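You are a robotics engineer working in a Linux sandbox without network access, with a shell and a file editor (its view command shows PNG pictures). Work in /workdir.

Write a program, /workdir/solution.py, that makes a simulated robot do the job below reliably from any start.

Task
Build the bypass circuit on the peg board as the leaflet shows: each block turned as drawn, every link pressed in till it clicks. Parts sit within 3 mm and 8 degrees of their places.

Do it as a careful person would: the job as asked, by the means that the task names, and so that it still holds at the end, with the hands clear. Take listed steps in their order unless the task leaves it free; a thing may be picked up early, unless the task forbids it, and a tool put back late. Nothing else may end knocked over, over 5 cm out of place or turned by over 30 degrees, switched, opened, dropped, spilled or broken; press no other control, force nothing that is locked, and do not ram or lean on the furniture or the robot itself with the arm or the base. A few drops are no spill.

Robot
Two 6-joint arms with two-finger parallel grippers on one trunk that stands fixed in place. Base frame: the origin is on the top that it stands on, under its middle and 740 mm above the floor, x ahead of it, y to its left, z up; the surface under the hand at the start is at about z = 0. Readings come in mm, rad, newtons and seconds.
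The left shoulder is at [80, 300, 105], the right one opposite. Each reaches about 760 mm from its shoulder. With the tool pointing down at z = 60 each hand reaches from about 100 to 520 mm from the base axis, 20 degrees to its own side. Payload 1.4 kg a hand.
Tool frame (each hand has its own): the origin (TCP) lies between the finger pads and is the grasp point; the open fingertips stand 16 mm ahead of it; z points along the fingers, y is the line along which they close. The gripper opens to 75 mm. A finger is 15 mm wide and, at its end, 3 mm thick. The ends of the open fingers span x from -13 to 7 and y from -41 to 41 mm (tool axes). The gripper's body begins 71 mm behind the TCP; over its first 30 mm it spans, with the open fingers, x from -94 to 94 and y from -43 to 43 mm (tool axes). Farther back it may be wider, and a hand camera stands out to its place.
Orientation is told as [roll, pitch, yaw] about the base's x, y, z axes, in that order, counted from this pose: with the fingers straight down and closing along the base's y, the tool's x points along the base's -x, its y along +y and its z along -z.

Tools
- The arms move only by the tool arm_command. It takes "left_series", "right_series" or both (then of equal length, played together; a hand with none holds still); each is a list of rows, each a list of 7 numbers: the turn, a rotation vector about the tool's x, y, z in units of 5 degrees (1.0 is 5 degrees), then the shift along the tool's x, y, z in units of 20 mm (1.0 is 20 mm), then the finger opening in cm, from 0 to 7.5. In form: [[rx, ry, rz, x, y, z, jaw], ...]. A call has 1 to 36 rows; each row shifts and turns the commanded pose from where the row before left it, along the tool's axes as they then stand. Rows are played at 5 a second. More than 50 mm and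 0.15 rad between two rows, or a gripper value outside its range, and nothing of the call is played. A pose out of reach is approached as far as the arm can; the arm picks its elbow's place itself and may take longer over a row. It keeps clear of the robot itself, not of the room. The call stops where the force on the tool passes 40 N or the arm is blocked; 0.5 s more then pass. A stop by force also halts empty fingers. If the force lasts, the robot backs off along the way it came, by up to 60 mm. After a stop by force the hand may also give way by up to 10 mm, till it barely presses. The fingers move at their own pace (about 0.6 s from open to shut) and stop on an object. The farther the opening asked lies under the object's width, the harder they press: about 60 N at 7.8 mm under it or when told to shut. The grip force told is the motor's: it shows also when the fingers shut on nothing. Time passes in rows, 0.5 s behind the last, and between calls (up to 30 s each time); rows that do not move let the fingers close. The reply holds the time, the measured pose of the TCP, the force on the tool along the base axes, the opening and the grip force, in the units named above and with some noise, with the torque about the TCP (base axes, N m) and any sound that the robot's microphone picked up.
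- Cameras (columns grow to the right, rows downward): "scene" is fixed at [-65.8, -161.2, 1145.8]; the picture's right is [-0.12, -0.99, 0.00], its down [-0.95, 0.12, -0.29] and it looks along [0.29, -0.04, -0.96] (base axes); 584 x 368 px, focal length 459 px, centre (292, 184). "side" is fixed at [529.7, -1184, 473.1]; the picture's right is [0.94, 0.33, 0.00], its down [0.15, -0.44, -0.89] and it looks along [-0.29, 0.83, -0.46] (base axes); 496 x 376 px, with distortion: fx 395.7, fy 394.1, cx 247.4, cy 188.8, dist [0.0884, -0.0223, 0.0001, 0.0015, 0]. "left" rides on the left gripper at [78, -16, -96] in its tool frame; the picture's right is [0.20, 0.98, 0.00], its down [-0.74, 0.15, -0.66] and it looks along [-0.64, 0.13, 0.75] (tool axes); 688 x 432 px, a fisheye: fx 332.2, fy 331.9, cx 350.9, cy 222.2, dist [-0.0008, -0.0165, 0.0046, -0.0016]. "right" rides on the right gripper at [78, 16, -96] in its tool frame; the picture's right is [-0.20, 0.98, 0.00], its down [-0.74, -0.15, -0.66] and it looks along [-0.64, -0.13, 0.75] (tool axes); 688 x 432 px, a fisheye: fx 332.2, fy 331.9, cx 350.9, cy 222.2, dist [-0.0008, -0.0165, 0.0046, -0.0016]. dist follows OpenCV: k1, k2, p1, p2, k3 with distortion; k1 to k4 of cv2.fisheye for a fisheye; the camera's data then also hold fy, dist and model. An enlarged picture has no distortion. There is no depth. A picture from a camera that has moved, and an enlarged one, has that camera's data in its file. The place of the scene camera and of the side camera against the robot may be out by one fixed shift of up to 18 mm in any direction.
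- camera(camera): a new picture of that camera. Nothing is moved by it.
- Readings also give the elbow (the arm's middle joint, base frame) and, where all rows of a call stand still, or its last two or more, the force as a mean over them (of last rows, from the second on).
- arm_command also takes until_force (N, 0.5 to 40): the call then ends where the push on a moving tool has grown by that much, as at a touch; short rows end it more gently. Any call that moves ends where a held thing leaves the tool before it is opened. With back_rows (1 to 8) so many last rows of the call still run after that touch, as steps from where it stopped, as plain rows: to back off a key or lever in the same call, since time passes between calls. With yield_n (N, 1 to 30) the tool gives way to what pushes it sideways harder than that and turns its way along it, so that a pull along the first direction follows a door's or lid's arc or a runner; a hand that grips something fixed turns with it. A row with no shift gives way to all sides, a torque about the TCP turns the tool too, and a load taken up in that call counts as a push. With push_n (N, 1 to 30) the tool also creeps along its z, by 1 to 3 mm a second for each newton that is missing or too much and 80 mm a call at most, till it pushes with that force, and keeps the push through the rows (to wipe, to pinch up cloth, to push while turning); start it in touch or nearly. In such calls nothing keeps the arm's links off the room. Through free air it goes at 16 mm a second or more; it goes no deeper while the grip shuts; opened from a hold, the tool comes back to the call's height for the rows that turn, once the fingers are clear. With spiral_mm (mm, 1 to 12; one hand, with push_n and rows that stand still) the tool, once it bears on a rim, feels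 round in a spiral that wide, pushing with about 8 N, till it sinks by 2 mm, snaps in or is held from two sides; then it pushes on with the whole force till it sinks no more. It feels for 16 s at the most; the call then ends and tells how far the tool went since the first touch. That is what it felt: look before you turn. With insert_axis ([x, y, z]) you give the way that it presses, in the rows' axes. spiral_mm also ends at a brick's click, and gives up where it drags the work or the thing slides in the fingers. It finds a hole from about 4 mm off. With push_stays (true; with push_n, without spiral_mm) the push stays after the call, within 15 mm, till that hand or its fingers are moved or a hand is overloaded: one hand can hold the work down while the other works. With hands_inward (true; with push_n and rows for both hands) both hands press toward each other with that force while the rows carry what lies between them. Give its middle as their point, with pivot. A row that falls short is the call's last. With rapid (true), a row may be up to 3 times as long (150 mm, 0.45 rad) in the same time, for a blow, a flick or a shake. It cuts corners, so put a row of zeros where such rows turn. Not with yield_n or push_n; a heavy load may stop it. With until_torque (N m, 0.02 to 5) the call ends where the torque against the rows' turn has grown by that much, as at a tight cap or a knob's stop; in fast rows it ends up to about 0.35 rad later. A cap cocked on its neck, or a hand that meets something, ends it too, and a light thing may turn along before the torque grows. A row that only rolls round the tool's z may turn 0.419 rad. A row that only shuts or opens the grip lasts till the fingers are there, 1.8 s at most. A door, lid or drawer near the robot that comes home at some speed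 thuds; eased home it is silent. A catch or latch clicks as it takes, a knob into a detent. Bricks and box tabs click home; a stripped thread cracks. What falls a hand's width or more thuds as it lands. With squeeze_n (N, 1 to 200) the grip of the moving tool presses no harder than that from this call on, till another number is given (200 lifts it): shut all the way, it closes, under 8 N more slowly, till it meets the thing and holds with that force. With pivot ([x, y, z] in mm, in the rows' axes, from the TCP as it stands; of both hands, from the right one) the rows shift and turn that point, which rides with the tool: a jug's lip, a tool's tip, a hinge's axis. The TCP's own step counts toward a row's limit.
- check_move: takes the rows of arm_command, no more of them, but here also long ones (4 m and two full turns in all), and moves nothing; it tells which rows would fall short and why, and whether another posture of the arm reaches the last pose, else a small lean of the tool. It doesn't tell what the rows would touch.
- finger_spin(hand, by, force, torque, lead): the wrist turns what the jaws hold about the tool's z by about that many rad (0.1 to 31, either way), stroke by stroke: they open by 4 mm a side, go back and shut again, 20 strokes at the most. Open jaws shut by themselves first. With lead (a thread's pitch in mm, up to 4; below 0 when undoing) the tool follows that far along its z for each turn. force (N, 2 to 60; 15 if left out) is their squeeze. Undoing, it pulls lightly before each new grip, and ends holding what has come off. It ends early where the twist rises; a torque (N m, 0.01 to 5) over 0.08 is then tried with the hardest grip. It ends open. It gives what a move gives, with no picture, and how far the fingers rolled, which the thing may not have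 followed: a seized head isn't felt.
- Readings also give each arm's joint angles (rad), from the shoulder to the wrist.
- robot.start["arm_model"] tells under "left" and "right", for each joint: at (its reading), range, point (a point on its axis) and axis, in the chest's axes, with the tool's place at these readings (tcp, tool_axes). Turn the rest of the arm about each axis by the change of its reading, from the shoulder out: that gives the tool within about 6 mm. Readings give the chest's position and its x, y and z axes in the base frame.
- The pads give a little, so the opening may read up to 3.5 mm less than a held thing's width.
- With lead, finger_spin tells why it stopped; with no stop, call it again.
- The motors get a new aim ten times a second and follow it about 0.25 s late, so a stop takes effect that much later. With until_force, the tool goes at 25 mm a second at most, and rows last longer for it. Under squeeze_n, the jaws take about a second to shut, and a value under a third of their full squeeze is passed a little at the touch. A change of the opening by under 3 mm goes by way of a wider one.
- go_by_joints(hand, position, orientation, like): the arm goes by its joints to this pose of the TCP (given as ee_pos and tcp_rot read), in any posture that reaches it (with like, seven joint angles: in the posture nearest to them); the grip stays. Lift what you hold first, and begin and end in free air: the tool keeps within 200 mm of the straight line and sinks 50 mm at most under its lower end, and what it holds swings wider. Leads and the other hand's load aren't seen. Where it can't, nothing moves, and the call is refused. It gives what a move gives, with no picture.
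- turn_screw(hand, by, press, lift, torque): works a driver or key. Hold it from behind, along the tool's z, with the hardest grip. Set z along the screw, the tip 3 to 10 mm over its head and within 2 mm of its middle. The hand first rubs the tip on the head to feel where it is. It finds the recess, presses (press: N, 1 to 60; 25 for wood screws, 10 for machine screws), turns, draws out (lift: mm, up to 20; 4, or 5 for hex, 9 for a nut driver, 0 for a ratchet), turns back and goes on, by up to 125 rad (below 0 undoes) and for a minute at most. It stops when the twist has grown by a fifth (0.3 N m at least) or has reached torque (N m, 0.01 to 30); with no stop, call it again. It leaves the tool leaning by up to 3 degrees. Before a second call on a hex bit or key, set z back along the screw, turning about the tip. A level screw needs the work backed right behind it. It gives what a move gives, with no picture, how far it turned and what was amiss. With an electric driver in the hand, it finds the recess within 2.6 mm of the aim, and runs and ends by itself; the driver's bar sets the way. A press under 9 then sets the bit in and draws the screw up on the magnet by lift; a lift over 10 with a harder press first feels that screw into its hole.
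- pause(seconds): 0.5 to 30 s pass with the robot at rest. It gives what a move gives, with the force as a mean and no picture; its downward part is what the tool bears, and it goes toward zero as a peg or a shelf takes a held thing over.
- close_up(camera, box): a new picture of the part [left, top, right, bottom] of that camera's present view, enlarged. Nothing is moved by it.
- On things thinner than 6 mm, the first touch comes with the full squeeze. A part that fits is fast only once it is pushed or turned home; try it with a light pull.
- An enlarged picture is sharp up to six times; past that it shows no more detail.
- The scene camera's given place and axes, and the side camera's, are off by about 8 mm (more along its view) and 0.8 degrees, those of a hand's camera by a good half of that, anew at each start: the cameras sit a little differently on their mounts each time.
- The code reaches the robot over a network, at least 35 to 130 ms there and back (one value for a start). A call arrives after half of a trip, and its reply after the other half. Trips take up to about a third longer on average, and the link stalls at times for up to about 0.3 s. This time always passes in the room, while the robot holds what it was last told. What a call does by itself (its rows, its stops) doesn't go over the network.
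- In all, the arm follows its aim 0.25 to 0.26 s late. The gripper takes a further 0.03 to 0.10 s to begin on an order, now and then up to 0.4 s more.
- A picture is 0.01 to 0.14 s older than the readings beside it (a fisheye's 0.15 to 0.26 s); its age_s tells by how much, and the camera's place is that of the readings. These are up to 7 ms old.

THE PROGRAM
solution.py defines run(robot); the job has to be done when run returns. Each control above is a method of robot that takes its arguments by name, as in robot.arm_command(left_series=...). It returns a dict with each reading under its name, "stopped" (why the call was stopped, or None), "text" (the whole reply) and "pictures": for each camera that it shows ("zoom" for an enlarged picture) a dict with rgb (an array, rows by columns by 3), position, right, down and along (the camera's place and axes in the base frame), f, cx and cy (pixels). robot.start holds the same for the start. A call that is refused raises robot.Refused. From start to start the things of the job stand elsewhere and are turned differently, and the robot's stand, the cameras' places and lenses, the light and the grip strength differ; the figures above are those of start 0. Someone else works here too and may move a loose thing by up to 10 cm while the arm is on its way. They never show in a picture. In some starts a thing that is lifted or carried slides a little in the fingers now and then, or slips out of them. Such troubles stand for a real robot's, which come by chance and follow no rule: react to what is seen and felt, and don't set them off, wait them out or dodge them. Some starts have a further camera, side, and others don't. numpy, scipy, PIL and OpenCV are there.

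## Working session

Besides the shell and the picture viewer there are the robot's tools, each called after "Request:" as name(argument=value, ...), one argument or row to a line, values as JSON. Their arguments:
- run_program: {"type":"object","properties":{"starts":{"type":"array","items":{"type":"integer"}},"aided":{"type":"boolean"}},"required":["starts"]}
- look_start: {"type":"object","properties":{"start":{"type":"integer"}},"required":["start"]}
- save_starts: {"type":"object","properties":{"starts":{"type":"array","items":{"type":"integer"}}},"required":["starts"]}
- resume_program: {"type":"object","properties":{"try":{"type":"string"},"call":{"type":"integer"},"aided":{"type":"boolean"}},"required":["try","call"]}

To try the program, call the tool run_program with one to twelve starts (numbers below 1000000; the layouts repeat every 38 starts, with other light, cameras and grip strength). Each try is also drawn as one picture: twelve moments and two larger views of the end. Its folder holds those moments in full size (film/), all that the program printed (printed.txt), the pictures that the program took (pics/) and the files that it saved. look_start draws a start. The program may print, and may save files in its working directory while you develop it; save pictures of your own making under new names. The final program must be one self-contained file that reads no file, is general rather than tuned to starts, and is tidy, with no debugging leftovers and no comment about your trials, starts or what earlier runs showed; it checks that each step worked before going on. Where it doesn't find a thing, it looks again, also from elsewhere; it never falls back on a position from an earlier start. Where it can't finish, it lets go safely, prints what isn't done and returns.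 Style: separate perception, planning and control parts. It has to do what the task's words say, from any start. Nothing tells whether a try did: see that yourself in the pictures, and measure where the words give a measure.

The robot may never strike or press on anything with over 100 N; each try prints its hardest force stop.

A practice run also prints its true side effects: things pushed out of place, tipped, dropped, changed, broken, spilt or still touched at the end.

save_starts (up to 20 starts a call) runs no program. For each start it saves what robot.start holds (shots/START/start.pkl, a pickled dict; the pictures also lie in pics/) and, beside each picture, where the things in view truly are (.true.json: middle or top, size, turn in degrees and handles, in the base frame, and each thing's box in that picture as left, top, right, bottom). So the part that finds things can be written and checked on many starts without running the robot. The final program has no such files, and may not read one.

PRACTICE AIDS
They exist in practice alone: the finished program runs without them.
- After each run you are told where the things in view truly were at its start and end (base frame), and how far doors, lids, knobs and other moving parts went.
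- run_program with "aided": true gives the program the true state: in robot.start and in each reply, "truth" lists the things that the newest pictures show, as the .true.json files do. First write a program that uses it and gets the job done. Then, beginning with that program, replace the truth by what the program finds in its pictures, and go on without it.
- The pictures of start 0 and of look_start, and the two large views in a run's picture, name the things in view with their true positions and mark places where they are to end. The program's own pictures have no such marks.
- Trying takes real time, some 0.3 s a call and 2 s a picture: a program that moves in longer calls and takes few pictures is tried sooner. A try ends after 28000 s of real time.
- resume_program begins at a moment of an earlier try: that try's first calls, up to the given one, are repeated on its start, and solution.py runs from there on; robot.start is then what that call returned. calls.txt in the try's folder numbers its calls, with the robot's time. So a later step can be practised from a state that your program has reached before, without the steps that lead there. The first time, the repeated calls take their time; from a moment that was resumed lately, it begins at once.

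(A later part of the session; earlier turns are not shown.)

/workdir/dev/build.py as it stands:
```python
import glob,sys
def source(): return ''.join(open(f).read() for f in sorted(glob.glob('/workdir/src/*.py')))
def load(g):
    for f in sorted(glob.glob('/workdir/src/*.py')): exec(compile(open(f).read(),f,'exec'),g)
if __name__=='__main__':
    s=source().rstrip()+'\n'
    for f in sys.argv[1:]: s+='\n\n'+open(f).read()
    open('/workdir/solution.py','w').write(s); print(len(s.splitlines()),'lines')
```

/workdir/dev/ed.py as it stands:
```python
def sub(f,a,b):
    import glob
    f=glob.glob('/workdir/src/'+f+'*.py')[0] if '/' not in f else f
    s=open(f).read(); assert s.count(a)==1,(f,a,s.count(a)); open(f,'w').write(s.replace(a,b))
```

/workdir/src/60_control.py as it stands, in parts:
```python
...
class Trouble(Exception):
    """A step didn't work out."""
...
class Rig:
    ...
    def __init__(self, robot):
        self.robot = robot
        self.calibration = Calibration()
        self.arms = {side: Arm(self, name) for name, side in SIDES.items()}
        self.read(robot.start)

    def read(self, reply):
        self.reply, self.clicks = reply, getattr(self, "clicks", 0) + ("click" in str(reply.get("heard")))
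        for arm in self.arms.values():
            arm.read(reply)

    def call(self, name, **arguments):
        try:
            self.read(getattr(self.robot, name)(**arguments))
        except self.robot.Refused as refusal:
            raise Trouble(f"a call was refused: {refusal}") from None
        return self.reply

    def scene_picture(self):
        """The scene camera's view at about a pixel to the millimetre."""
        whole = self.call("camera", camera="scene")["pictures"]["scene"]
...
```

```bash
                    if sits:
                        slots = [other for other in slots if other is not slot]
                if not slots:
                    return
            break
        for slot in slots:
            if doubts[slot] >= 2:
                print(f"The {slot} doesn't sit right.")
                self.layout.filled.remove(slot)
                self.lose(Part(slot.kind, self.layout.board @ slot.pose, score=200))

    def later_pictures(self, slots):
        yield from self.pictures_of(np.mean([(self.layout.board @ slot.pose)[:3, 3] for slot in slots], 0), 3)

    def recover(self):
        """After a trouble, get both hands empty and clear, and find what fell."""
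        self.rig.call("pause", seconds=0.5)
        fallen = []
        for arm in sorted(self.arms.values(), key=lambda arm: arm.part is not None):
            if arm.part and arm.opening < 2:
                fallen.append(replace(arm.part, pose=arm.tool @ inverse(arm.grasp.pose)))
                arm.part = arm.grasp = None
            if arm.part:
                arm.grasp = replace(arm.grasp, width=arm.opening)
            elif arm.jaw == 0:
                arm.release(6.0)
            if arm.posture.clearance(self.room(arm), arm.joints, 5.0) < 5:
                arm.line(backed(arm.tool, 25), 6.0)
        for arm in self.arms.values():
            if arm.part:
                self.park(self.arms[-arm.side])
                self.deliver(arm, [], False)
        for part in fallen:
            self.lose(part)

    def candidates(self, slots):
        """The loose parts that lie in the way of the open slots, or else those that belong into them."""
        parts = [part for part in self.layout.loose if part.attempts < MOST_ATTEMPTS]
        room = Room([Body(slot.kind.berth, self.layout.board @ slot.pose) for slot in slots])
        in_the_way = [part for part in parts if room.clearance([part.body], 0.0) < 0]
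        return sorted(in_the_way or [part for part in parts if any(slot.kind is part.kind for slot in slots)],
                      key=lambda part: (part.attempts, -part.score))

    def advance(self, slots):
        """Move one part on; False if no part is known that could be."""
        parts = self.candidates(slots)
        if not parts:
            return False
        plan = self.choose(parts, slots)
        if plan is None:
            parts[0].attempts += 4
            self.inspect(parts[0].centre, [parts[0].kind])
        elif arm := self.fetch(plan, slots):
            self.deliver(arm, slots)
        return True

    def build(self, step):
        rounds = 0
        for _ in range(150):
            slots = [slot for slot in SLOTS if slot.step == step and slot not in self.layout.filled]
            if not slots:
                return
            anchor = self.layout.rack if slots[0].kind.is_link and self.layout.rack is not None else self.layout.board
            try:
                if self.advance(slots) or self.look_further(anchor[:3, 3]):
                    continue
                rounds += 1
                if rounds > 2:
                    return
                self.survey()
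                self.layout.seen[:] = False
            except Trouble as trouble:
                print(f"Trouble: {trouble}.")
                self.recover()


def run(robot):
    job = Job(Rig(robot))
    job.set_up()
    for step in sorted({slot.step for slot in SLOTS}):
        job.build(step)
    job.verify(list(job.layout.filled))
    for arm in job.arms.values():
        job.park(arm)
    undone = [slot for slot in SLOTS if slot not in job.layout.filled]
    print("Not done: " + "; ".join(map(str, undone)) if undone else "The circuit is built.")
EOF
python3 - <<'EOF'
from ed import sub
sub('12','''        self.bounds = standing_box(self.size, spacing=6.0)
''','''        self.bounds = standing_box(self.size, spacing=6.0)
        self.berth = standing_box(self.size + (26, 26, 10), spacing=10.0)   # the room that seating it takes
''')
sub('50','''    def delivery(self, side, grasp, may_seat=True, may_hand_over=True):
        """What to do with the part as it is now held, or None."""
        ways = [way for way in self.ways() if (may_seat or way != self.into_slot)
                and (may_hand_over or way != self.to_other_hand)]
''','''    def delivery(self, side, grasp, may_hand_over):
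        """What to do with the part as it is now held, or None."""
        ways = [way for way in self.ways() if may_hand_over or way != self.to_other_hand]
''')
EOF
cat > trace.py <<'EOF'
import pickle, time, traceback, sys
np.set_printoptions(precision=1,suppress=True,linewidth=200)
OUT=open('out.txt','w'); LOG=[]; T0=time.time(); ST={'calls':0,'pics':0,'clock':0,'depth':0}
def P(*a): print('%4d %4.0f'%(ST['calls'],ST['clock']),' '*ST['depth'],*a,file=OUT,flush=True)
def tw(T): return pose_twist(T)*[57.3,57.3,57.3,1,1,1]
def att(T): return 'up' if T[2,2]>.8 else 'down' if T[2,2]<-.8 else 'lie'
def ps(p): return f'{p.kind.name[:3]}({p.centre[0]:.0f},{p.centre[1]:.0f},{p.centre[2]:.0f} {att(p.pose)} {yaw_of(p.pose)/DEG:.0f} s{p.score:.0f})'
def hook(owner,name,before=None,after=None):
    f=owner[name] if isinstance(owner,dict) else getattr(owner,name)
    def g(*a,**k):
        if before: before(*a,**k)
        r=f(*a,**k)
        if after: after(r,*a,**k)
        return r
    owner.__setitem__(name,g) if isinstance(owner,dict) else setattr(owner,name,g)
def _call(r,rig,name,**k):
    ST['calls']+=1; ST['clock']=r.get('clock',0)
    if name in('camera','close_up'): ST['pics']+=1; ST['last']=r['pictures']
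    if r.get('stopped') or r.get('heard'): P('  !',(r.get('stopped') or '')[:110],r.get('heard',''),k.get('until_force'),[r[s+'_ft_force'] for s in SIDES if s+'_series' in k])
hook(Rig,'call',after=_call)
def _pic(r,arm):
    r.n=ST['calls']; cv2.imwrite(f'p{r.n}.png',r.rgb[...,::-1]); d={k:v for k,v in ST['last'][arm.name].items() if k!='rgb'}
    LOG.append(('pic',r.n,d,arm.side,arm.camera,arm.tool,arm.opening,arm.joints,arm.rig.arms[-arm.side].joints))
hook(Arm,'picture',after=_pic)
def _scene(r,rig): r.n=ST['calls']; cv2.imwrite(f'p{r.n}.png',r.rgb[...,::-1]); LOG.append(('scene',r.n,r.focal,r.centre,r.told))
hook(Rig,'scene_picture',after=_scene)
def snap(L): return dict(state=L.calibration.state.copy(),cov=L.calibration.covariance.copy(),rack=L.rack,leaflet=L.leaflet,clutter=[b.solid.corners for b in L.clutter],loose=[(q.kind.name,q.pose,q.doubt,q.score) for q in L.loose],filled=[SLOTS.index(s) for s in L.filled],seen=L.seen.copy())
def _fb(f,L,view,robot,doubt): P(' board p%d'%view[0].n,'%.2f'%f.support,f.count,tw(inverse(L.board)@f.pose),'doubt',doubt*[57,57,57,1,1,1]); LOG.append(('board',view[0].n,view[1],f.pose,snap(L)))
hook(Layout,'fit_board',after=_fb)
def _sp0(L,view,robot,low,high,doubt,expected=()): LOG.append(('before',view[0].n,view[1],low,high,snap(L),[(q.kind.name,q.pose) for q in expected])); ST['t']=time.time()
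def _sp(r,L,view,robot,low,high,doubt,expected=()): P(' parts p%d %.0fs'%(view[0].n,time.time()-ST['t']),*map(ps,r)); LOG.append(('parts',view[0].n,view[1],[(q.kind.name,q.pose) for q in r]))
hook(Layout,'see_parts',_sp0,_sp)
def _fl(r,view,tool,opening,kind,held): P(' load p%d'%view[0].n,opening,'NONE' if r is None else tw(r@inverse(held))); LOG.append(('load',view[0].n,view[1],kind.name,tool@(held if r is None else r),tool@held))
hook(globals(),'fit_load',after=_fl)
hook(globals(),'fit_fingers',after=lambda f,view,tool,o:P(' fingers %.2f'%f.support,tw(inverse(tool)@f.pose)))
hook(globals(),'locate',after=lambda f,*a:P(' locate %.2f'%f.support,tw(f.pose)))
hook(globals(),'find_path',after=lambda r,po,room,a,b,w:r is None and (P(' NOPATH',w,a,b),LOG.append(('nopath',0,po.side,a,b,po.opening))))
hook(Layout,'sits',after=lambda r,L,view,robot,board,slot:(r or P(' sits',r,slot),LOG.append(('sits',view[0].n,view[1],slot.kind.name,board@slot.pose,r))))
def _ch(p,job,parts,slots): P('plan %.0fs'%(time.time()-ST['t']),len(parts),p and ('LR'[p.side<0],ps(p.part),'axis',p.grasp.axis,'g%.1f c%.1f care%d'%(p.grasp.cost,p.cost,CARES.index(p.care))))
hook(Job,'choose',lambda *a:ST.update(t=time.time()),_ch)
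hook(Arm,'grip',before=lambda arm,part,grasp:P(' grip off',tw(inverse(part.pose@grasp.entry)@arm.tool)))
hook(Job,'push_home',lambda job,arm,T:P(' push from',arm.tool[:3,3]-T[:3,3],tw(inverse(T)@arm.tool)[:3]),lambda r,job,arm,T:P(' pushed',r,arm.tool[:3,3]-T[:3,3],job.rig.reply[arm.name+'_ft_force']))
hook(Job,'seat',lambda job,arm,slot,*a:P('SEAT',slot,'real %.0f'%(time.time()-T0)))
hook(Job,'set_down',lambda job,arm,T:P('SETDOWN',T[:3,3],att(T)))
hook(Job,'hand_over',lambda job,arm,d:P('HANDOVER',d.target[:3,3]))
hook(Job,'lose',lambda job,p:P('LOSE',ps(p)))
hook(Job,'inspect',lambda job,p,k:P('INSPECT',p))
hook(Job,'look_further',lambda job,p:P('FURTHER',len(job.layout.unseen())))
hook(Job,'recover',lambda job:P('RECOVER',sys.exc_info()[1],[(a.opening,a.tool[:3,3]) for a in job.arms.values()]))
hook(Job,'set_up',after=lambda r,job:P('SETUP',job.calibration.state[:3],[job.calibration.offsets(s)/DEG for s in (1,-1)],'real %.0f'%(time.time()-T0)))
_run=run
def run(robot):
    try: _run(robot)
    except BaseException: P(traceback.format_exc()); raise
    finally: P('END real %.0f'%(time.time()-T0)); pickle.dump(LOG,open('log.pkl','wb'))
EOF
python3 build.py trace.py && python3 -m pyflakes ../solution.py 2>/dev/null | head; python3 -c "
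import ast;ast.parse(open('/workdir/solution.py').read())"; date
```

```text
2141 lines
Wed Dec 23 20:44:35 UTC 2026
```

Request:
run_program(
  starts=[9],
)

```text
start 9: the program crashed; ended at 1 s after 2 calls; force stops 0; side effects: none; picture: runs/017_start9/film.png
truly, at the start (base frame, mm): inlet block middle [444.0, -54.0, 9.0], turned 144.0 degrees; outlet block middle [372.0, -65.0, 9.0], turned 90.0 degrees; tee block middle [133.0, 59.0, 9.0], turned 136.0 degrees; tee block middle [463.0, 60.0, 9.0], turned -157.0 degrees; coil block middle [252.0, -6.0, 9.0], turned 152.0 degrees; sensor block middle [147.0, -171.0, 9.0], turned -151.0 degrees; elbow block middle [174.0, 179.0, 9.0], turned -17.0 degrees; elbow block middle [109.0, -58.0, 9.0], turned 129.0 degrees; elbow block middle [289.0, 172.0, 9.0], turned -143.0 degrees; elbow block middle [392.0, 131.0, 9.0], turned -122.0 degrees; short link middle [585.0, -514.0, 9.0], turned 77.0 degrees; short link middle [311.0, -400.0, 9.0], turned -127.0 degrees; short link middle [370.0, -708.0, 9.0], turned 63.0 degrees; short link middle [215.0, -581.0, 9.0], turned 130.0 degrees; short link middle [162.0, -514.0, 9.0], turned 41.0 degrees; short link middle [220.0, -356.0, 9.0], turned 143.0 degrees
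truly, at the end (base frame, mm): inlet block middle [444.0, -54.0, 9.0], turned 144.0 degrees; outlet block middle [372.0, -65.0, 9.0], turned 90.0 degrees; tee block middle [133.0, 59.0, 9.0], turned 136.0 degrees; tee block middle [463.0, 60.0, 9.0], turned -157.0 degrees; coil block middle [252.0, -6.0, 9.0], turned 152.0 degrees; sensor block middle [147.0, -171.0, 9.0], turned -151.0 degrees; elbow block middle [174.0, 179.0, 9.0], turned -17.0 degrees; elbow block middle [109.0, -58.0, 9.0], turned 129.0 degrees; elbow block middle [289.0, 172.0, 9.0], turned -143.0 degrees; elbow block middle [392.0, 131.0, 9.0], turned -122.0 degrees; short link middle [585.0, -514.0, 9.0], turned 77.0 degrees; short link middle [311.0, -400.0, 9.0], turned -127.0 degrees; short link middle [370.0, -708.0, 9.0], turned 63.0 degrees; short link middle [215.0, -581.0, 9.0], turned 130.0 degrees; short link middle [162.0, -514.0, 9.0], turned 41.0 degrees; short link middle [220.0, -356.0, 9.0], turned 143.0 degrees
Traceback (most recent call last):
  File "solution.py", line 2139, in run
    try: _run(robot)
         ~~~~^^^^^^^
  File "solution.py", line 2077, in run
    job.set_up()
    ~~~~~~~~~~^^
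  File "solution.py", line 2098, in g
    r=f(*a,**k)
  File "solution.py", line 1805, in set_up
    self.see_fingers(arm, arm.picture())
                          ~~~~~~~~~~~^^
  File "solution.py", line 2098, in g
    r=f(*a,**k)
  File "solution.py", line 1625, in picture
    return Picture(self.rig.call("camera", camera=self.name)["pictures"][self.name])
                   ~~~~~~~~~~~~~^^^^^^^^^^^^^^^^^^^^^^^^^^^^
  File "solution.py", line 2098, in g
    r=f(*a,**k)
  File "solution.py", line 1647, in call
    self.read(getattr(self.robot, name)(**arguments))
    ~~~~~~~~~^^^^^^^^^^^^^^^^^^^^^^^^^^^^^^^^^^^^^^^^
  File "solution.py", line 1643, in read
    arm.read(reply)
    ~~~~~~~~^^^^^^^
  File "solution.py", line 1530, in read
    told = pose(Rotation.from_euler("xyz", reply[self.name + "_tcp_rot"]).as_matrix() @ DOWN,
                                           ~~~~~^^^^^^^^^^^^^^^^^^^^^^^^
KeyError: 'left_tcp_rot'
```

```bash
cd /workdir/dev && python3 - <<'EOF'
from ed import sub
sub('60','''        self.read(robot.start)

    def read(self, reply):
        self.reply, self.clicks = reply, getattr(self, "clicks", 0) + ("click" in str(reply.get("heard")))
''','''        self.clicks = 0
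        self.read(robot.start)

    def read(self, reply):
        self.reply = reply
        self.clicks += "click" in str(reply.get("heard"))
''')
sub('60','''    def call(self, name, **arguments):
        try:
            self.read(getattr(self.robot, name)(**arguments))
        except self.robot.Refused as refusal:
            raise Trouble(f"a call was refused: {refusal}") from None
        return self.reply
''','''    def call(self, name, **arguments):
        try:
            reply = getattr(self.robot, name)(**arguments)
        except self.robot.Refused as refusal:
            raise Trouble(f"a call was refused: {refusal}") from None
        if "left_ee_pos" in reply:
            self.read(reply)
        return reply
''')
sub('/workdir/dev/trace.py',"ST['clock']=r.get('clock',0)","ST['clock']=r.get('clock',ST['clock'])")
EOF
python3 build.py trace.py
```

```text
2145 lines
```

Request:
run_program(
  starts=[9],
)

```text
start 9: the program ran to its end; ended at 11102 s after 7242 calls; force stops 48, the hardest at 47 N; side effects: none; picture: runs/018_start9/film.png
truly, at the start (base frame, mm): inlet block middle [444.0, -54.0, 9.0], turned 144.0 degrees; outlet block middle [372.0, -65.0, 9.0], turned 90.0 degrees; tee block middle [133.0, 59.0, 9.0], turned 136.0 degrees; tee block middle [463.0, 60.0, 9.0], turned -157.0 degrees; coil block middle [252.0, -6.0, 9.0], turned 152.0 degrees; sensor block middle [147.0, -171.0, 9.0], turned -151.0 degrees; elbow block middle [174.0, 179.0, 9.0], turned -17.0 degrees; elbow block middle [109.0, -58.0, 9.0], turned 129.0 degrees; elbow block middle [289.0, 172.0, 9.0], turned -143.0 degrees; elbow block middle [392.0, 131.0, 9.0], turned -122.0 degrees; short link middle [585.0, -514.0,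 9.0], turned 77.0 degrees; short link middle [311.0, -400.0, 9.0], turned -127.0 degrees; short link middle [370.0, -708.0, 9.0], turned 63.0 degrees; short link middle [215.0, -581.0, 9.0], turned 130.0 degrees; short link middle [162.0, -514.0, 9.0], turned 41.0 degrees; short link middle [220.0, -356.0, 9.0], turned 143.0 degrees
truly, at the end (base frame, mm): inlet block middle [360.0, -160.0, 21.0], turned -90.0 degrees; outlet block middle [360.0, -280.0, 21.0], turned -90.0 degrees; tee block middle [360.0, -340.0, 21.0], turned -90.0 degrees; tee block middle [360.0, -220.0, 21.0], turned -90.0 degrees; coil block middle [432.0, -280.0, 21.0], turned 90.0 degrees; sensor block middle [288.0, -280.0, 21.0], turned -90.0 degrees; elbow block middle [288.0, -220.0, 21.0], turned -90.0 degrees; elbow block middle [432.0, -340.0, 21.0], turned 90.0 degrees; elbow block middle [288.0, -340.0, 21.0], turned 2.0 degrees; elbow block middle [432.0, -220.0, 21.0], turned 180.0 degrees; short link middle [267.0, -9.0, 9.0], turned 1.0 degrees; short link middle [344.0, -30.0, 9.0], turned 121.0 degrees; short link middle [403.0, -10.0, 9.0], turned 151.0 degrees; short link middle [286.0, -68.0, 9.0], turned 0.0 degrees; short link middle [346.0, 51.0, 9.0], turned -59.0 degrees; short link middle [148.0, -149.0, 9.0], turned 0.0 degrees
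.
Trouble: the long link at (36, -90) on the board didn't go in.
Trouble: the long link at (36, -90) on the board didn't go in.
Trouble: the right hand didn't get the short link.
Trouble: the short link at (0, 60) on the board didn't go in.
Trouble: the short link at (0, 60) on the board didn't go in.
Trouble: the long link at (36, -90) on the board didn't go in.
Trouble: the short link at (0, 60) on the board didn't go in.
Trouble: the long link at (36, -90) on the board didn't go in.
Trouble: the long link at (36, -90) on the board didn't go in.
Trouble: the long link at (36, -90) on the board didn't go in.
Trouble: the short link at (0, 60) on the board didn't go in.
Trouble: the short link at (0, 60) on the board didn't go in.
Trouble: the short link at (0, 60) on the board didn't go in.
Trouble: the right hand didn't get the short link.
Trouble: the short link at (0, 60) on the board didn't go in.
Trouble: the long link at (36, -90) on the board didn't go in.
Trouble: the short link at (0, 60) on the board didn't go in.
Trouble: the short link at (0, 60) on the board didn't go in.
Trouble: the short link at (0, 60) on the board didn't go in.
Trouble: the short link at (0, 60) on the board didn't go in.
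Trouble: the short link at (0, 60) on the board didn't go in.
Trouble: the short link at (0, 60) on the board didn't go in.
Trouble: the short link at (0, 60) on the board didn't go in.
Trouble: the short link at (0, 60) on the board didn't go in.
Trouble: the short link at (0, 60) on the board didn't go in.
Trouble: the short link at (0, 60) on the board didn't go in.
Trouble: the short link at (0, 60) on the board didn't go in.
Trouble: the right hand didn't get the short link.
Trouble: the right hand didn't get the short link.
Trouble: the right hand didn't get the short link.
Trouble: the right hand didn't get the short link.
Trouble: the right hand didn't get the short link.
Trouble: the right hand didn't get the short link.
Trouble: the short link slipped in the right hand.
Trouble: the short link slipped in the right hand.
Trouble: the right hand didn't get the short link.
Not done: long link at (36, 30) on the board; long link at (36, -90) on the board; long link at (-36, 30) on the board; long link at (-36, -90) on the board; short link at (0, 60) on the board; short link at (0, -60) on the board; short link at (72, 0) on the board; short link at (72, -60) on the board; short link at (-72, 0) on the board; short link at (-72, -60) on the board
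```

```bash
cd /workdir/runs/018_start9; head -62 out.txt | cut -c1-260; grep -n "SEAT long" out.txt | head -2
```

```text
   2    1   fingers 1.00 [ 0.1 -0.  -0.2 -4.3  3.1  4.2]
   6   12   fingers 0.99 [-0.2 -0.   0.1 -5.7 -2.3  1. ]
  18   22   locate 0.69 [  -0.2   -0.9    0.1  374.5 -250.2   -0.8]
  18   22   locate 0.90 [   0.     0.     0.1  361.5 -518.7    0. ]
  18   22   locate 0.99 [   0.3    0.9    1.1  524.  -166.7   -5. ]
  23   42   fingers 1.00 [-0.  0.  0. -0. -0.  0.]
  23   42   board p23 0.66 1125 [  2.5  -2.6  -1.4 -15.3  10.1  -5.8] doubt [ 2.3  2.9  3.4 30.7 28.3 14.2]
  27   56   fingers 1.00 [-0.   0.   0.  -0.   0.   0.1]
  27   56   board p27 0.68 997 [-0.6 -1.1 -0.   2.5 -1.5  1.2] doubt [0.4 1.  0.5 4.4 3.8 1.8]
  31   67   fingers 1.00 [ 0.1  0.   0.1 -0.1 -0.   0. ]
  31   67   board p31 0.69 1191 [-0.2 -0.3 -0.1  1.5  0.5  0.2] doubt [0.2 0.2 0.2 0.8 0.8 0.5]
  35   76   fingers 0.99 [ 0.1 -0.   0.1 -0.1 -0.   0.1]
  35   76   board p35 0.76 1208 [-0.3 -0.2 -0.   0.7 -0.   0.3] doubt [0.2 0.2 0.1 0.7 0.7 0.4]
  42  102   fingers 0.98 [ 0.  -0.  -0.  -0.1 -0.   0.2]
  42  102   board p42 0.74 1220 [ -3.   -3.1   0.6  16.1 -20.8  18.7] doubt [2.5 2.3 2.3 9.6 9.4 9. ]
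  45  107   fingers 0.95 [ 0.1 -0.  -0.   0.  -0.   0. ]
  45  107   board p45 0.40 1271 [-0.1 -0.4  0.2  2.3 -1.6 -2.5] doubt [0.3 0.2 0.3 1.5 1.1 0.9]
  48  110   fingers 0.98 [ 0.   0.  -0.  -0.  -0.   0.1]
  48  110   board p48 0.81 1299 [-0.  -0.1  0.2  0.6  0.1  1.6] doubt [0.2 0.2 0.2 1.4 1.2 0.8]
  51  113   fingers 0.98 [-0.   0.  -0.1  0.  -0.  -0. ]
  51  113   board p51 0.75 1293 [0.2 0.1 0.  0.5 0.5 0.9] doubt [0.2 0.1 0.2 1.5 0.9 0.6]
  54  119   fingers 1.00 [-0.  0. -0. -0.  0. -0.]
  54  119   board p54 0.73 1385 [-0.1  0.2 -0.1 -1.7 -0.1 -0.8] doubt [0.1 0.1 0.1 0.9 0.8 0.5]
  57  132   locate 0.90 [   0.     0.    -0.5  327.8 -521.1    0. ]
  57  132   locate 0.99 [   0.3    0.9    0.5  494.1 -170.9   -5. ]
  57  132   parts p18 15s coi(238,-7,8 up 151 s253) lon(453,-401,14 up 65 s230) sho(144,-516,12 up 40 s199) tee(118,59,9 up -44 s199) sen(132,-172,9 up 29 s195) sho(350,-712,13 up 62 s191) sho(294,-402,13 up 53 s190) lon(535,-644,12 up 134 s189) elb(276,171,9 
  57  132  SETUP [ 343.8 -252.7   -0. ] [array([ 0.7,  0.2,  0.9,  3.3, -1.7, -1.2]), array([ 0.1, -0.2,  0.4,  3.6, -1. ,  0.6])] real 122
  57  132  plan 0s 4 ('R', 'tee(118,59,9 up -44 s199)', 'axis', 1, 'g0.5 c2.3 care0')
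  63  170   parts p63 1s tee(119,59,10 up -44 s258) elb(94,-59,10 up 128 s167) elb(162,181,9 up -19 s130)
  63  170  plan 0s 1 ('R', 'tee(119,59,10 up -44 s258)', 'axis', 1, 'g0.5 c1.1 care0')
  68  177   grip off [ 0.2 -0.2  0.2 -0.6 -1.  -0.7]
  72  181   load p72 39.6 [-0.   0.5  0.1 -0.2 -0.2  0. ]
  75  193  SEAT tee block at (0, -90) on the board real 170
  79  197   load p79 39.6 [ 0.1  0.2  0.   0.   0.  -0.1]
  79  197   board p79 0.77 729 [-0.4 -0.2  0.1 -0.7  0.2  1.1] doubt [0.1 0.1 0.1 0.9 0.8 0.5]
  81  199   push from [-0.2 -0.  10.5] [0.3 0.4 0.4]
  82  201    ! stopped in row 8 (right hand): the force on the tool changed by as much as was asked; the commanded pose now l  12.0 [[-2.0, 1.1, 1.1]]
  82  201   pushed True [0.6 0.5 0.7] [-2.0, 1.1, 1.1]
  87  206   board p87 0.77 1057 [-0.2 -0.2  0.  -0.6  0.2  1.1] doubt [0.1 0.1 0.1 0.6 0.6 0.4]
  87  206  plan 0s 3 ('R', 'inl(431,-57,8 up 143 s126)', 'axis', 1, 'g0.5 c2.0 care0')
  90  213   parts p90 3s tee(452,58,9 up 22 s238) out(359,-67,8 up 90 s231) inl(432,-57,8 up 143 s226)
  90  213  plan 0s 1 ('R', 'inl(432,-57,8 up 143 s226)', 'axis', 1, 'g0.5 c1.3 care0')
  95  222   grip off [ 0.1 -0.2 -0.1 -1.   0.  -0.1]
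  99  226   load p99 39.1 [-0.1  0.3  0.1  1.7 -0.1 -0.6]
 100  232  SEAT inlet block at (0, 90) on the board real 214
 104  236   load p104 39.1 [ 0.  -0.3 -0.1 -0.  -0.   0. ]
 104  236   board p104 0.88 464 [ 0.1 -0.2  0.   0.3  2.3 -0.2] doubt [0.1 0.1 0.1 0.7 0.5 0.4]
 108  240   push from [-0.4 -0.4  6.9] [ 0.1  0.3 -0. ]
 109  241   pushed True [ 0.2  0.1 -0.5] [0.1, -0.1, 4.8]
 114  247   board p114 0.86 660 [ 0.  -0.2  0.1  0.7  1.3 -0.3] doubt [0.1 0.1 0.1 0.5 0.4 0.4]
 114  247  plan 0s 2 ('R', 'out(359,-67,8 up 90 s231)', 'axis', 1, 'g0.0 c1.1 care0')
 117  250   parts p117 3s out(357,-66,8 up 90 s226) sho(268,-135,10 lie 180 s94)
 117  250  plan 0s 1 ('R', 'out(357,-66,8 up 90 s226)', 'axis', 1, 'g0.0 c0.7 care0')
 122  259   grip off [0.1 0.1 0.1 0.3 0.5 1.1]
 126  263   load p126 39.6 [ 0.3 -0.2  0.4 -0.9 -0.2 -1.4]
 128  272  SEAT outlet block at (0, -30) on the board real 263
 132  276   load p132 39.6 [-0.1 -0.2 -0.1  0.1  0.  -0.2]
 132  276   board p132 0.80 1103 [-0.1 -0.2 -0.1  0.6 -0.1  0.9] doubt [0.1 0.1 0.1 0.4 0.4 0.2]
 134  278   push from [ 0.3 -0.1 10.8] [-0.  -0.1 -0.1]
 135  280    ! stopped in row 8 (right hand): the force on the tool changed by as much as was asked; the commanded pose now l  12.0 [[-2.6, -0.5, 1.3]]
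 135  280   pushed True [-0.   0.5 -0.6] [-2.6, -0.5, 1.3]
 140  286   board p140 0.81 1321 [-0.2  0.1 -0.   0.3  0.3 -0.3] doubt [0.1 0.1 0.1 0.4 0.3 0.2]
261: 616 1419  SEAT long link at (36, -90) on the board real 1265
376: 850 1761  SEAT long link at (36, -90) on the board real 1612
```

```bash
cd /workdir/runs/018_start9
sed -n '248,312p' out.txt | sed 's/stopped in row \([0-9]*\) (right hand): the force on the tool changed by as much as was asked; the commanded pose now l/UF row \1/' | cut -c1-200; grep -c click out.txt; grep click out.txt | head -3 | cut -c1-250
```

```text
 591 1361  LOSE sho(390,-345,26 lie 86 s78)
 591 1361  INSPECT [ 390.  -344.8   10. ]
 594 1369   parts p594 5s sho(294,-401,14 up 53 s192)
 597 1378   parts p597 6s lon(453,-399,16 up 63 s221) sho(295,-401,13 up 53 s161)
 597 1378  plan 1s 15 ('R', 'lon(453,-399,16 up 63 s221)', 'axis', 1, 'g0.5 c1.1 care0')
 600 1389   parts p600 2s lon(452,-403,19 up 63 s177)
 600 1389  plan 0s 1 ('R', 'lon(452,-403,19 up 63 s177)', 'axis', 1, 'g0.0 c0.6 care0')
 603 1394   parts p603 4s lon(454,-400,15 up 64 s208)
 603 1394  plan 0s 1 ('R', 'lon(454,-400,15 up 64 s208)', 'axis', 1, 'g0.5 c1.1 care0')
 606 1401   parts p606 3s lon(455,-400,15 up 65 s134)
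 606 1401  plan 0s 1 ('R', 'lon(455,-400,15 up 65 s134)', 'axis', 1, 'g0.5 c1.0 care0')
 611 1410   grip off [-0.5 -0.3  0.3  0.6  2.4  3.1]
 615 1414   load p615 11.0 [-0.  -1.9 -0.2 -2.4 -0.5 -0.5]
 616 1419  SEAT long link at (36, -90) on the board real 1265
 620 1423   load p620 11.0 [ 0.  -0.4  0.1 -0.   0.1  0.4]
 620 1423   board p620 0.85 1667 [-0.3 -0.   0.1  0.9 -0.5  0.4] doubt [0.  0.  0.  0.2 0.2 0.2]
 626 1428   push from [ 0.2 -1.3  9.2] [ 0.2  0.1 -0.1]
 627 1430    ! UF row 8  12.0 [[-0.8, 0.7, 0.0]]
 627 1430   pushed False [-1.9 -0.   4.7] [-0.8, 0.7, 0.0]
 632 1435   load p632 11.0 [ 0.4  1.4  0.2  0.3  0.3 -1.3]
 632 1435   board p632 0.84 1733 [-0.3 -0.   0.1  1.1 -0.3  0.3] doubt [0.  0.  0.  0.2 0.2 0.2]
 634 1437   push from [ 0.2  0.1 10.3] [-0.1  0.1  0.6]
 635 1440    ! UF row 8 snap 12.0 [[0.4, 0.2, 1.0]]
 636 1442    ! UF row 4  15.0 [[-0.4, 0.3, 4.0]]
 637 1444   pushed False [-2.4 -0.1 -8.1] [-2.5, -0.3, 28.8]
 638 1446    !  pop None [[0.6, -0.8, -1.0]]
 642 1449   load p642 10.8 [ 0.3  1.5  0.1  0.1  0.1 -0.6]
 642 1449   board p642 0.86 1732 [-0.3 -0.1  0.1  1.5 -0.7  0.1] doubt [0.  0.  0.  0.2 0.2 0.2]
 644 1451   push from [ 0.3  0.6 11.3] [ 0.  -0.3  0.1]
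 645 1454    ! UF row 9 snap 12.0 [[0.9, 0.4, 4.0]]
 646 1456    ! UF row 4  15.0 [[-2.0, 1.4, 1.8]]
 647 1458   pushed False [-2.8  0.1 -7. ] [-3.5, 0.9, 27.7]
 648 1460    !  pop None [[-0.2, -0.6, -1.5]]
 648 1460  RECOVER the long link at (36, -90) on the board didn't go in [(74.9, array([-108.6,  483. ,  157.4])), (10.8, array([ 379.4, -342.6,   59.4]))]
 651 1462   load p651 10.8 [ 0.1  1.5 -0.1  0.   0.1 -0.8]
 652 1465  SETDOWN [ 490. -450.    0.] up
 654 1466   load p654 10.8 [ 0.2  0.3 -0.1  0.3  0.  -0.3]
 660 1475  plan 1s 15 ('R', 'sho(203,-358,12 up 142 s130)', 'axis', 1, 'g0.5 c1.5 care0')
 663 1481   parts p663 3s sho(202,-357,12 up 142 s128) sho(293,-402,12 up 53 s93) sho(247,-248,6 down 89 s74)
 663 1481  plan 0s 1 ('R', 'sho(202,-357,12 up 142 s128)', 'axis', 1, 'g0.5 c0.9 care0')
 668 1490   grip off [-0.1 -0.1 -0.4  0.3  1.1  0.2]
 672 1494   load p672 11.0 [-0.5 -0.2  0.1 -0.  -0.5 -1.2]
 674 1501  SEAT short link at (0, 60) on the board real 1345
 678 1504   load p678 10.8 [-0.8 -1.3  0.   0.6 -0.3  0.2]
 678 1504   board p678 0.84 1468 [ 0.2  0.3  0.  -1.5 -0.7 -1.4] doubt [0.  0.1 0.  0.3 0.3 0.2]
 680 1507   push from [-0.4 -0.3  9.8] [ 0.1 -0.   0.1]
 681 1509    !  snap 12.0 [[2.1, 2.2, 10.6]]
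 683 1513    ! stopped in row 8 (right hand): the force on the tool passed its limit at 42 N (the readings are from after the  30.0 [[-0.4, 3.6, 16.1]]
 683 1513   pushed False [ 0.3 -0.4 -3.9] [-0.4, 3.6, 16.1]
 684 1514    !  pop None [[0.4, -0.1, -1.6]]
 688 1518   load p688 11.0 [-1.4 -1.  -0.2  0.3 -0.3 -0.1]
 688 1518   board p688 0.84 1512 [ 0.1  0.4 -0.1 -1.1 -1.2 -0.9] doubt [0.  0.1 0.  0.3 0.3 0.2]
 690 1520   push from [-0.1  0.4  9.6] [-0.  -0.2 -0.6]
 691 1522    ! UF row 7  12.0 [[-2.1, -0.6, 0.5]]
 691 1522   pushed False [ 0.7 -1.6  5.4] [-2.1, -0.6, 0.5]
 696 1527   load p696 11.0 [-0.8 -0.4 -0.2 -0.2 -0.3  0.3]
 696 1527   board p696 0.83 1518 [ 0.1  0.4  0.1 -1.3 -0.6 -1.1] doubt [0.  0.  0.  0.3 0.3 0.2]
 702 1532   push from [-0.2 -0.7  8.7] [0.2 0.2 0.2]
 703 1534    ! UF row 7  12.0 [[-2.0, -0.9, 0.2]]
 703 1534   pushed False [-0.4 -2.6  5.5] [-2.0, -0.9, 0.2]
 704 1536  RECOVER the short link at (0, 60) on the board didn't go in [(74.9, array([-108.6,  483.2,  157.5])), (11.0, array([ 343.1, -190. ,   69. ]))]
 707 1538   load p707 11.0 [-0.3 -0.1  0.2  0.1 -0.1 -0.1]
 710 1547  SETDOWN [ 190. -310.    0.] up
 712 1548   load p712 11.0 [ 0.1  0.8 -0.1  0.1  0.1 -0.5]
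 718 1556  plan 2s 16 ('R', 'sho(144,-516,12 up 40 s197)', 'axis', 1, 'g0.5 c1.8 care0')
0
```

```bash
cd /workdir/runs/018_start9 && python3 - <<'EOF'
import re,numpy as np,collections
np.set_printoptions(precision=1,suppress=True,linewidth=200)
L=open('out.txt').read().splitlines(); R=[]; slot=None
num=lambda s:[float(x) for x in re.findall(r'-?\d+\.?\d*',s)]
for i,l in enumerate(L):
    if 'SEAT' in l: slot=l.split('SEAT')[1].split(' on')[0]
    if 'push from' in l:
        j=i+1
        while 'pushed' not in L[j] and 'RECOVER' not in L[j]: j+=1
        if 'RECOVER' in L[j]: continue
        ev=L[i+1:j]; first=[e for e in ev if ' 12.0 ' in e]
        R.append((slot,num(l.split('from')[1])[:3],num(L[j].split('pushed')[1])[:3],any('snap' in e for e in first),any('snap' in e for e in ev),bool(first and 'stopped' in first[0])))
for s in dict.fromkeys(r[0] for r in R):
    r=[x for x in R if x[0]==s]
    if 'block' in s: print(s,[(x[1],x[2],x[4]) for x in r]); continue
    print(s,len(r),collections.Counter(x[3:] for x in r))
    for ok in (True,False):
        a=np.array([x[1]+x[2] for x in r if x[4]==ok]); print('  ',ok,'mean',a.mean(0),'sd',a.std(0))
    print(np.array([x[1]+x[2] for x in r if not x[4]])[:12])
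print(collections.Counter(re.sub(r'\d+','#',l.split('!')[1][:130].split('[[')[0]) for l in L if '  ! ' in l).most_common(20))
EOF
grep -n "RECOVER" out.txt | grep -v "go in" | cut -c1-200; sed -n '62,248p' out.txt | grep -v "board p\|load p\|push\|  ! \|grip off\|plan 0s 1 " | cut -c1-170
```

```text
 tee block at (0, -90) [([-0.2, -0.0, 10.5], [0.6, 0.5, 0.7], False)]
 inlet block at (0, 90) [([-0.4, -0.4, 6.9], [0.2, 0.1, -0.5], False)]
 outlet block at (0, -30) [([0.3, -0.1, 10.8], [-0.0, 0.5, -0.6], False)]
 tee block at (0, 30) [([0.9, -0.6, 9.4], [0.2, -0.2, -0.4], False)]
 coil block at (72, -30) [([0.2, 0.6, 10.9], [0.2, -0.3, 0.4], False)]
 sensor block at (-72, -30) [([0.7, 0.1, 8.0], [-0.2, 0.3, -0.7], False)]
 elbow block at (72, -90) [([-1.5, 1.0, 7.3], [0.5, 0.0, -1.1], False)]
 elbow block at (-72, 30) [([0.4, -0.4, 10.9], [0.2, -0.8, 0.1], False)]
 elbow block at (-72, -90) [([-0.1, 0.3, 9.4], [0.4, -0.4, -0.9], False)]
 elbow block at (72, 30) [([0.3, 0.1, 9.8], [0.8, -0.3, -0.9], False)]
 long link at (36, -90) 141 Counter({(False, False, True): 72, (True, True, False): 32, (True, True, True): 24, (False, True, False): 11, (False, True, True): 2})
   True mean [ 0.1 -0.1  9.3 -1.7 -0.1 -5.6] sd [0.6 0.5 1.5 1.1 0.6 2.2]
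   False mean [ 0.  -0.   8.8 -1.4  0.1  5.2] sd [0.6 0.5 1.1 1.4 0.7 1.4]
[[ 0.2 -1.3  9.2 -1.9 -0.   4.7]
 [ 0.  -0.4  8.7 -1.6 -0.4  6.8]
 [ 0.2  0.3  7.4 -1.1 -1.   4.5]
 [ 0.3  0.   9.7 -4.   0.6  5.2]
 [ 0.2  0.6  8.7 -0.1  0.6  6.3]
 [ 0.3  0.6  8.6 -1.9  0.9  7. ]
 [ 1.3 -0.7  8.6 -2.1 -0.3  5.2]
 [-0.3 -0.2  8.3 -1.5 -0.1  6.8]
 [ 0.2  1.1  9.4 -3.7  1.5  5.5]
 [ 0.5 -0.1  9.5 -0.1 -0.2  4.9]
 [-0.4  0.2  8.4 -3.3 -0.1 -4.4]
 [ 0.3  0.3 10.5 -3.3  0.7  6.6]]
 short link at (0, 60) 156 Counter({(True, True, True): 70, (True, True, False): 62, (False, False, True): 23, (False, True, False): 1})
   True mean [ 0.1  0.   9.5 -1.7 -2.5 -3.1] sd [0.5 0.4 1.1 0.9 0.9 1.7]
   False mean [ 0.2  0.  10.   0.3 -1.9  6.6] sd [0.6 0.7 1.  0.9 1.6 1.4]
[[-0.1  0.4  9.6  0.7 -1.6  5.4]
 [-0.2 -0.7  8.7 -0.4 -2.6  5.5]
 [ 0.4 -0.4 10.1  0.9 -3.8  6.7]
 [-0.4 -0.  10.3  0.9 -1.8  5.9]
 [-0.  -1.8 10.3  0.2 -7.   7.8]
 [ 0.2  0.7 10.4 -0.8 -0.3  4. ]
 [ 0.2  0.4 10.9 -0.5 -1.1  4.8]
 [ 1.3 -1.4  8.8 -0.2 -2.8  5.7]
 [ 0.3  0.6 10.9  1.  -0.6  7.3]
 [ 2.2  0.1 10.1  1.4 -2.   7.7]
 [ 0.4  0.1 10.3  0.5 -0.9  7.8]
 [-1.   1.3  8.4 -1.2 -3.4  7.7]]
[(' stopped in row # (right hand): the force on the tool changed by as much as was asked; the commanded pose now l  #.# ', 235), ('  pop None ', 202), (' stopped in row # (right hand): the force on the tool changed by as much as was asked; the commanded pose now l snap #.# ', 101), ('  snap #.# ', 101), (' stopped in row # (right hand): the force on the tool passed its limit at # N (the readings are from after the  #.# ', 48)]
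190: 433  911  RECOVER the right arm fell short [(74.9, array([-107.8,  487. ,  156. ])), (74.6, array([ -40.4, -246.5,   86.5]))]
2000:4213 6498  RECOVER the right hand didn't get the short link [(61.0, array([-109.7,  488.2,  157.8])), (0.0, array([ 235.1, -160.7,   34.2]))]
2528:5345 8102  RECOVER the right hand didn't get the short link [(26.9, array([-107.2,  487. ,  155.3])), (0.0, array([ 248.8, -161.5,   42.7]))]
2840:5983 8991  RECOVER the right hand didn't get the short link [(26.9, array([-107.1,  486.8,  155.1])), (0.0, array([ 239.7, -172.5,   53.6]))]
3308:6932 10446  RECOVER the right hand didn't get the short link [(60.7, array([-109.,  486.,  159.])), (0.0, array([ 245.4, -176.5,   42.1]))]
3318:6950 10473  RECOVER the right hand didn't get the short link [(60.7, array([-109.,  486.,  159.])), (0.0, array([ 243.1, -167.5,   45.7]))]
3325:6966 10505  RECOVER the right hand didn't get the short link [(60.7, array([-109.,  486.,  159.])), (0.0, array([ 234.1, -345.3,   49.7]))]
3341:6993 10567  RECOVER the right hand didn't get the short link [(60.7, array([-109.,  486.,  159.])), (38.2, array([ 240.6, -343.3,   38.7]))]
3346:7005 10588  RECOVER the right hand didn't get the short link [(60.7, array([-109.,  486.,  159.])), (38.6, array([ 243.4, -343.8,   39.6]))]
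3373:7050 10683  RECOVER the right hand didn't get the short link [(60.7, array([-109.,  486.,  159.])), (0.0, array([ 256.1, -186.5,   55. ]))]
3380:7066 10719  RECOVER the short link slipped in the right hand [(60.7, array([-109.,  486.,  159.])), (0.0, array([ 266.4, -118.4,   46.4]))]
3403:7103 10795  RECOVER the short link slipped in the right hand [(60.7, array([-109.,  486.,  159.])), (0.0, array([ 264.4, -117.5,   48. ]))]
3418:7129 10845  RECOVER the right hand didn't get the short link [(60.7, array([-109.,  486.,  159.])), (0.0, array([ 235.2, -160.4,   37.8]))]
 144  294   parts p144 4s tee(452,59,10 up 22 s233)
 155  314  SEAT tee block at (0, 30) on the board real 309
 171  331  plan 1s 1 ('R', 'sho(440,-350,6 lie 89 s101)', 'axis', 2, 'g9.1 c21.7 care2')
 176  342   parts p176 1s
 176  342  LOSE sho(440,-350,6 lie 89 s101)
 176  342  INSPECT [ 439.8 -350.3   10. ]
 180  348   parts p180 6s lon(453,-399,16 up 65 s232)
 183  359   parts p183 6s lon(453,-400,14 up 68 s166)
 183  359  plan 0s 5 ('R', 'coi(238,-7,8 up 151 s253)', 'axis', 0, 'g0.0 c1.0 care0')
 187  373   parts p187 1s coi(238,-6,8 up 151 s340)
 197  390  SEAT coil block at (72, -30) on the board real 381
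 209  403  plan 0s 4 ('R', 'sen(132,-172,9 up 29 s195)', 'axis', 1, 'g0.0 c1.2 care0')
 212  410   parts p212 1s sen(131,-170,7 up 29 s281) elb(94,-57,8 up 128 s208)
 222  426  SEAT sensor block at (-72, -30) on the board real 419
 238  443  plan 0s 3 ('R', 'elb(94,-57,8 up 128 s208)', 'axis', 0, 'g0.0 c1.4 care0')
 242  452   parts p242 1s elb(94,-57,8 up 128 s229)
 253  470  SEAT elbow block at (72, -90) on the board real 463
 269  486  plan 0s 2 ('R', 'elb(162,181,9 up -19 s130)', 'axis', 0, 'g0.5 c1.8 care0')
 273  495   parts p273 1s elb(162,183,10 up -18 s215)
 283  512  SEAT elbow block at (-72, 30) on the board real 506
 299  533   parts p299 1s elb(276,173,9 up -144 s225)
 310  554  SEAT elbow block at (-72, -90) on the board real 554
 322  568  FURTHER 329
 325  571   parts p325 3s lon(453,-399,13 up 62 s143)
 325  571  FURTHER 312
 328  576   parts p328 7s sho(204,-356,13 up 142 s203) lon(453,-398,14 up 62 s182)
 328  576  FURTHER 297
 331  586   parts p331 3s sho(257,-180,25 up 89 s70)
 331  586  FURTHER 285
 334  592   parts p334 5s sho(204,-356,13 up 142 s205) lon(455,-399,13 up 62 s195) sho(295,-401,15 up 53 s157) sho(275,-173,18 down 89 s92)
 334  592  FURTHER 267
 337  601   parts p337 5s sho(295,-400,13 up 52 s164)
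 337  601  FURTHER 259
 340  610   parts p340 2s sho(203,-356,12 up 142 s79) sho(250,-169,18 up 91 s61)
 340  610  FURTHER 249
 343  617   parts p343 6s lon(455,-399,15 up 63 s185) sho(574,-519,13 up 77 s168)
 343  617  FURTHER 230
 346  627   parts p346 1s
 346  627  FURTHER 223
 346  627  FURTHER 208
 353  653   parts p353 1s sho(590,236,11 up 87 s82) sho(492,-8,5 down 90 s60)
 353  653  FURTHER 193
 361  678   parts p361 4s sho(202,-357,12 up 142 s142) sho(267,-155,23 up 89 s82) sho(287,-137,9 lie -0 s65)
 361  678  FURTHER 188
 364  686   parts p364 5s lon(454,-399,14 up 68 s191) sho(203,-356,13 up 142 s143) sho(295,-401,13 up 53 s138)
 364  686  FURTHER 185
 367  697   parts p367 3s sho(575,-519,15 up 77 s142)
 367  697  FURTHER 172
 370  705   parts p370 2s sho(202,-355,13 up 142 s145) sho(249,-150,5 down 89 s63)
 370  705  FURTHER 168
 378  736   parts p378 1s sho(206,-364,15 up 143 s165)
 378  736  FURTHER 157
 381  743   parts p381 1s
 381  743  FURTHER 148
 384  750   parts p384 1s
 384  750  FURTHER 138
 391  774   parts p391 7s sho(569,-522,13 up 77 s166) lon(454,-398,18 up 65 s139) sho(390,-345,26 lie 86 s78)
 391  774  FURTHER 134
 394  785   parts p394 5s sho(203,-357,13 up 142 s175) lon(457,-402,11 lie 70 s155) sho(295,-402,13 up 53 s147) sho(248,-349,9 lie 90 s98)
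 394  785  FURTHER 130
 397  795   parts p397 1s lon(541,-653,16 up 134 s180) sho(571,-523,17 up 77 s121)
 397  795  FURTHER 122
 404  819   parts p404 1s sho(497,34,13 up 91 s70)
 404  819  FURTHER 116
 407  824   parts p407 1s
 407  824  FURTHER 109
 413  840   parts p413 0s
 413  840  FURTHER 103
 419  859   parts p419 1s sho(145,-524,14 up 42 s95) lon(145,-626,13 up 99 s81)
 419  859  FURTHER 97
 425  876   parts p425 5s
 425  876  FURTHER 91
 433  911  RECOVER the right arm fell short [(74.9, array([-107.8,  487. ,  156. ])), (74.6, array([ -40.4, -246.5,   86.5]))]
 434  912  FURTHER 86
 442  942   parts p442 1s
 442  942  FURTHER 80
 442  942  FURTHER 76
 446  953   parts p446 1s
 446  953  FURTHER 71
 453  979   parts p453 8s lon(453,-403,12 up 65 s102) sho(272,-151,15 up 92 s80) sho(254,-163,10 lie 90 s63)
 453  979  FURTHER 70
 461 1016   parts p461 1s
 461 1016  FURTHER 68
 471 1055   parts p471 1s
 471 1055  FURTHER 59
 478 1083   parts p478 1s
 478 1083  FURTHER 52
 484 1107   parts p484 3s sho(255,-143,21 up 90 s109) sho(417,-131,16 up 1 s63)
 484 1107  FURTHER 51
 490 1123   parts p490 1s
 490 1123  FURTHER 47
 490 1123  FURTHER 43
 502 1163   parts p502 0s
 502 1163  FURTHER 35
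 509 1188   parts p509 0s
 509 1188  FURTHER 30
 513 1196   parts p513 1s sho(146,-523,15 up 40 s141)
 513 1196  FURTHER 28
 517 1207   parts p517 1s lon(542,-652,17 up 134 s189)
 517 1207  FURTHER 24
 520 1211   parts p520 1s lon(542,-651,17 up 134 s189) sho(572,-522,18 up 78 s153)
 520 1211  FURTHER 21
 525 1220   parts p525 1s
 525 1220  FURTHER 14
 531 1239   parts p531 1s sho(606,233,6 lie 87 s100)
 531 1239  FURTHER 12
 534 1243   parts p534 1s
 534 1243  FURTHER 9
 537 1248   parts p537 1s
 537 1248  FURTHER 6
 544 1276   parts p544 1s
 544 1276  FURTHER 5
 549 1293   parts p549 0s
 549 1293  FURTHER 3
 549 1293  FURTHER 1
 549 1293  FURTHER 0
 561 1300   parts p561 9s lon(453,-401,14 up 65 s234) sho(196,-584,14 up 130 s216) sho(144,-516,12 up 40 s197) sho(350,-712,13 up 62 s191) lon(535,-644,12 up 134 s187) sh
 566 1326   parts p566 2s elb(382,133,9 up -123 s206)
 576 1342  SEAT elbow block at (72, 30) on the board real 1179
 591 1361   parts p591 5s lon(454,-400,12 up 63 s152) sho(295,-401,13 up 53 s146) sho(318,-281,37 lie 90 s86)
 591 1361  LOSE sho(390,-345,26 lie 86 s78)
```

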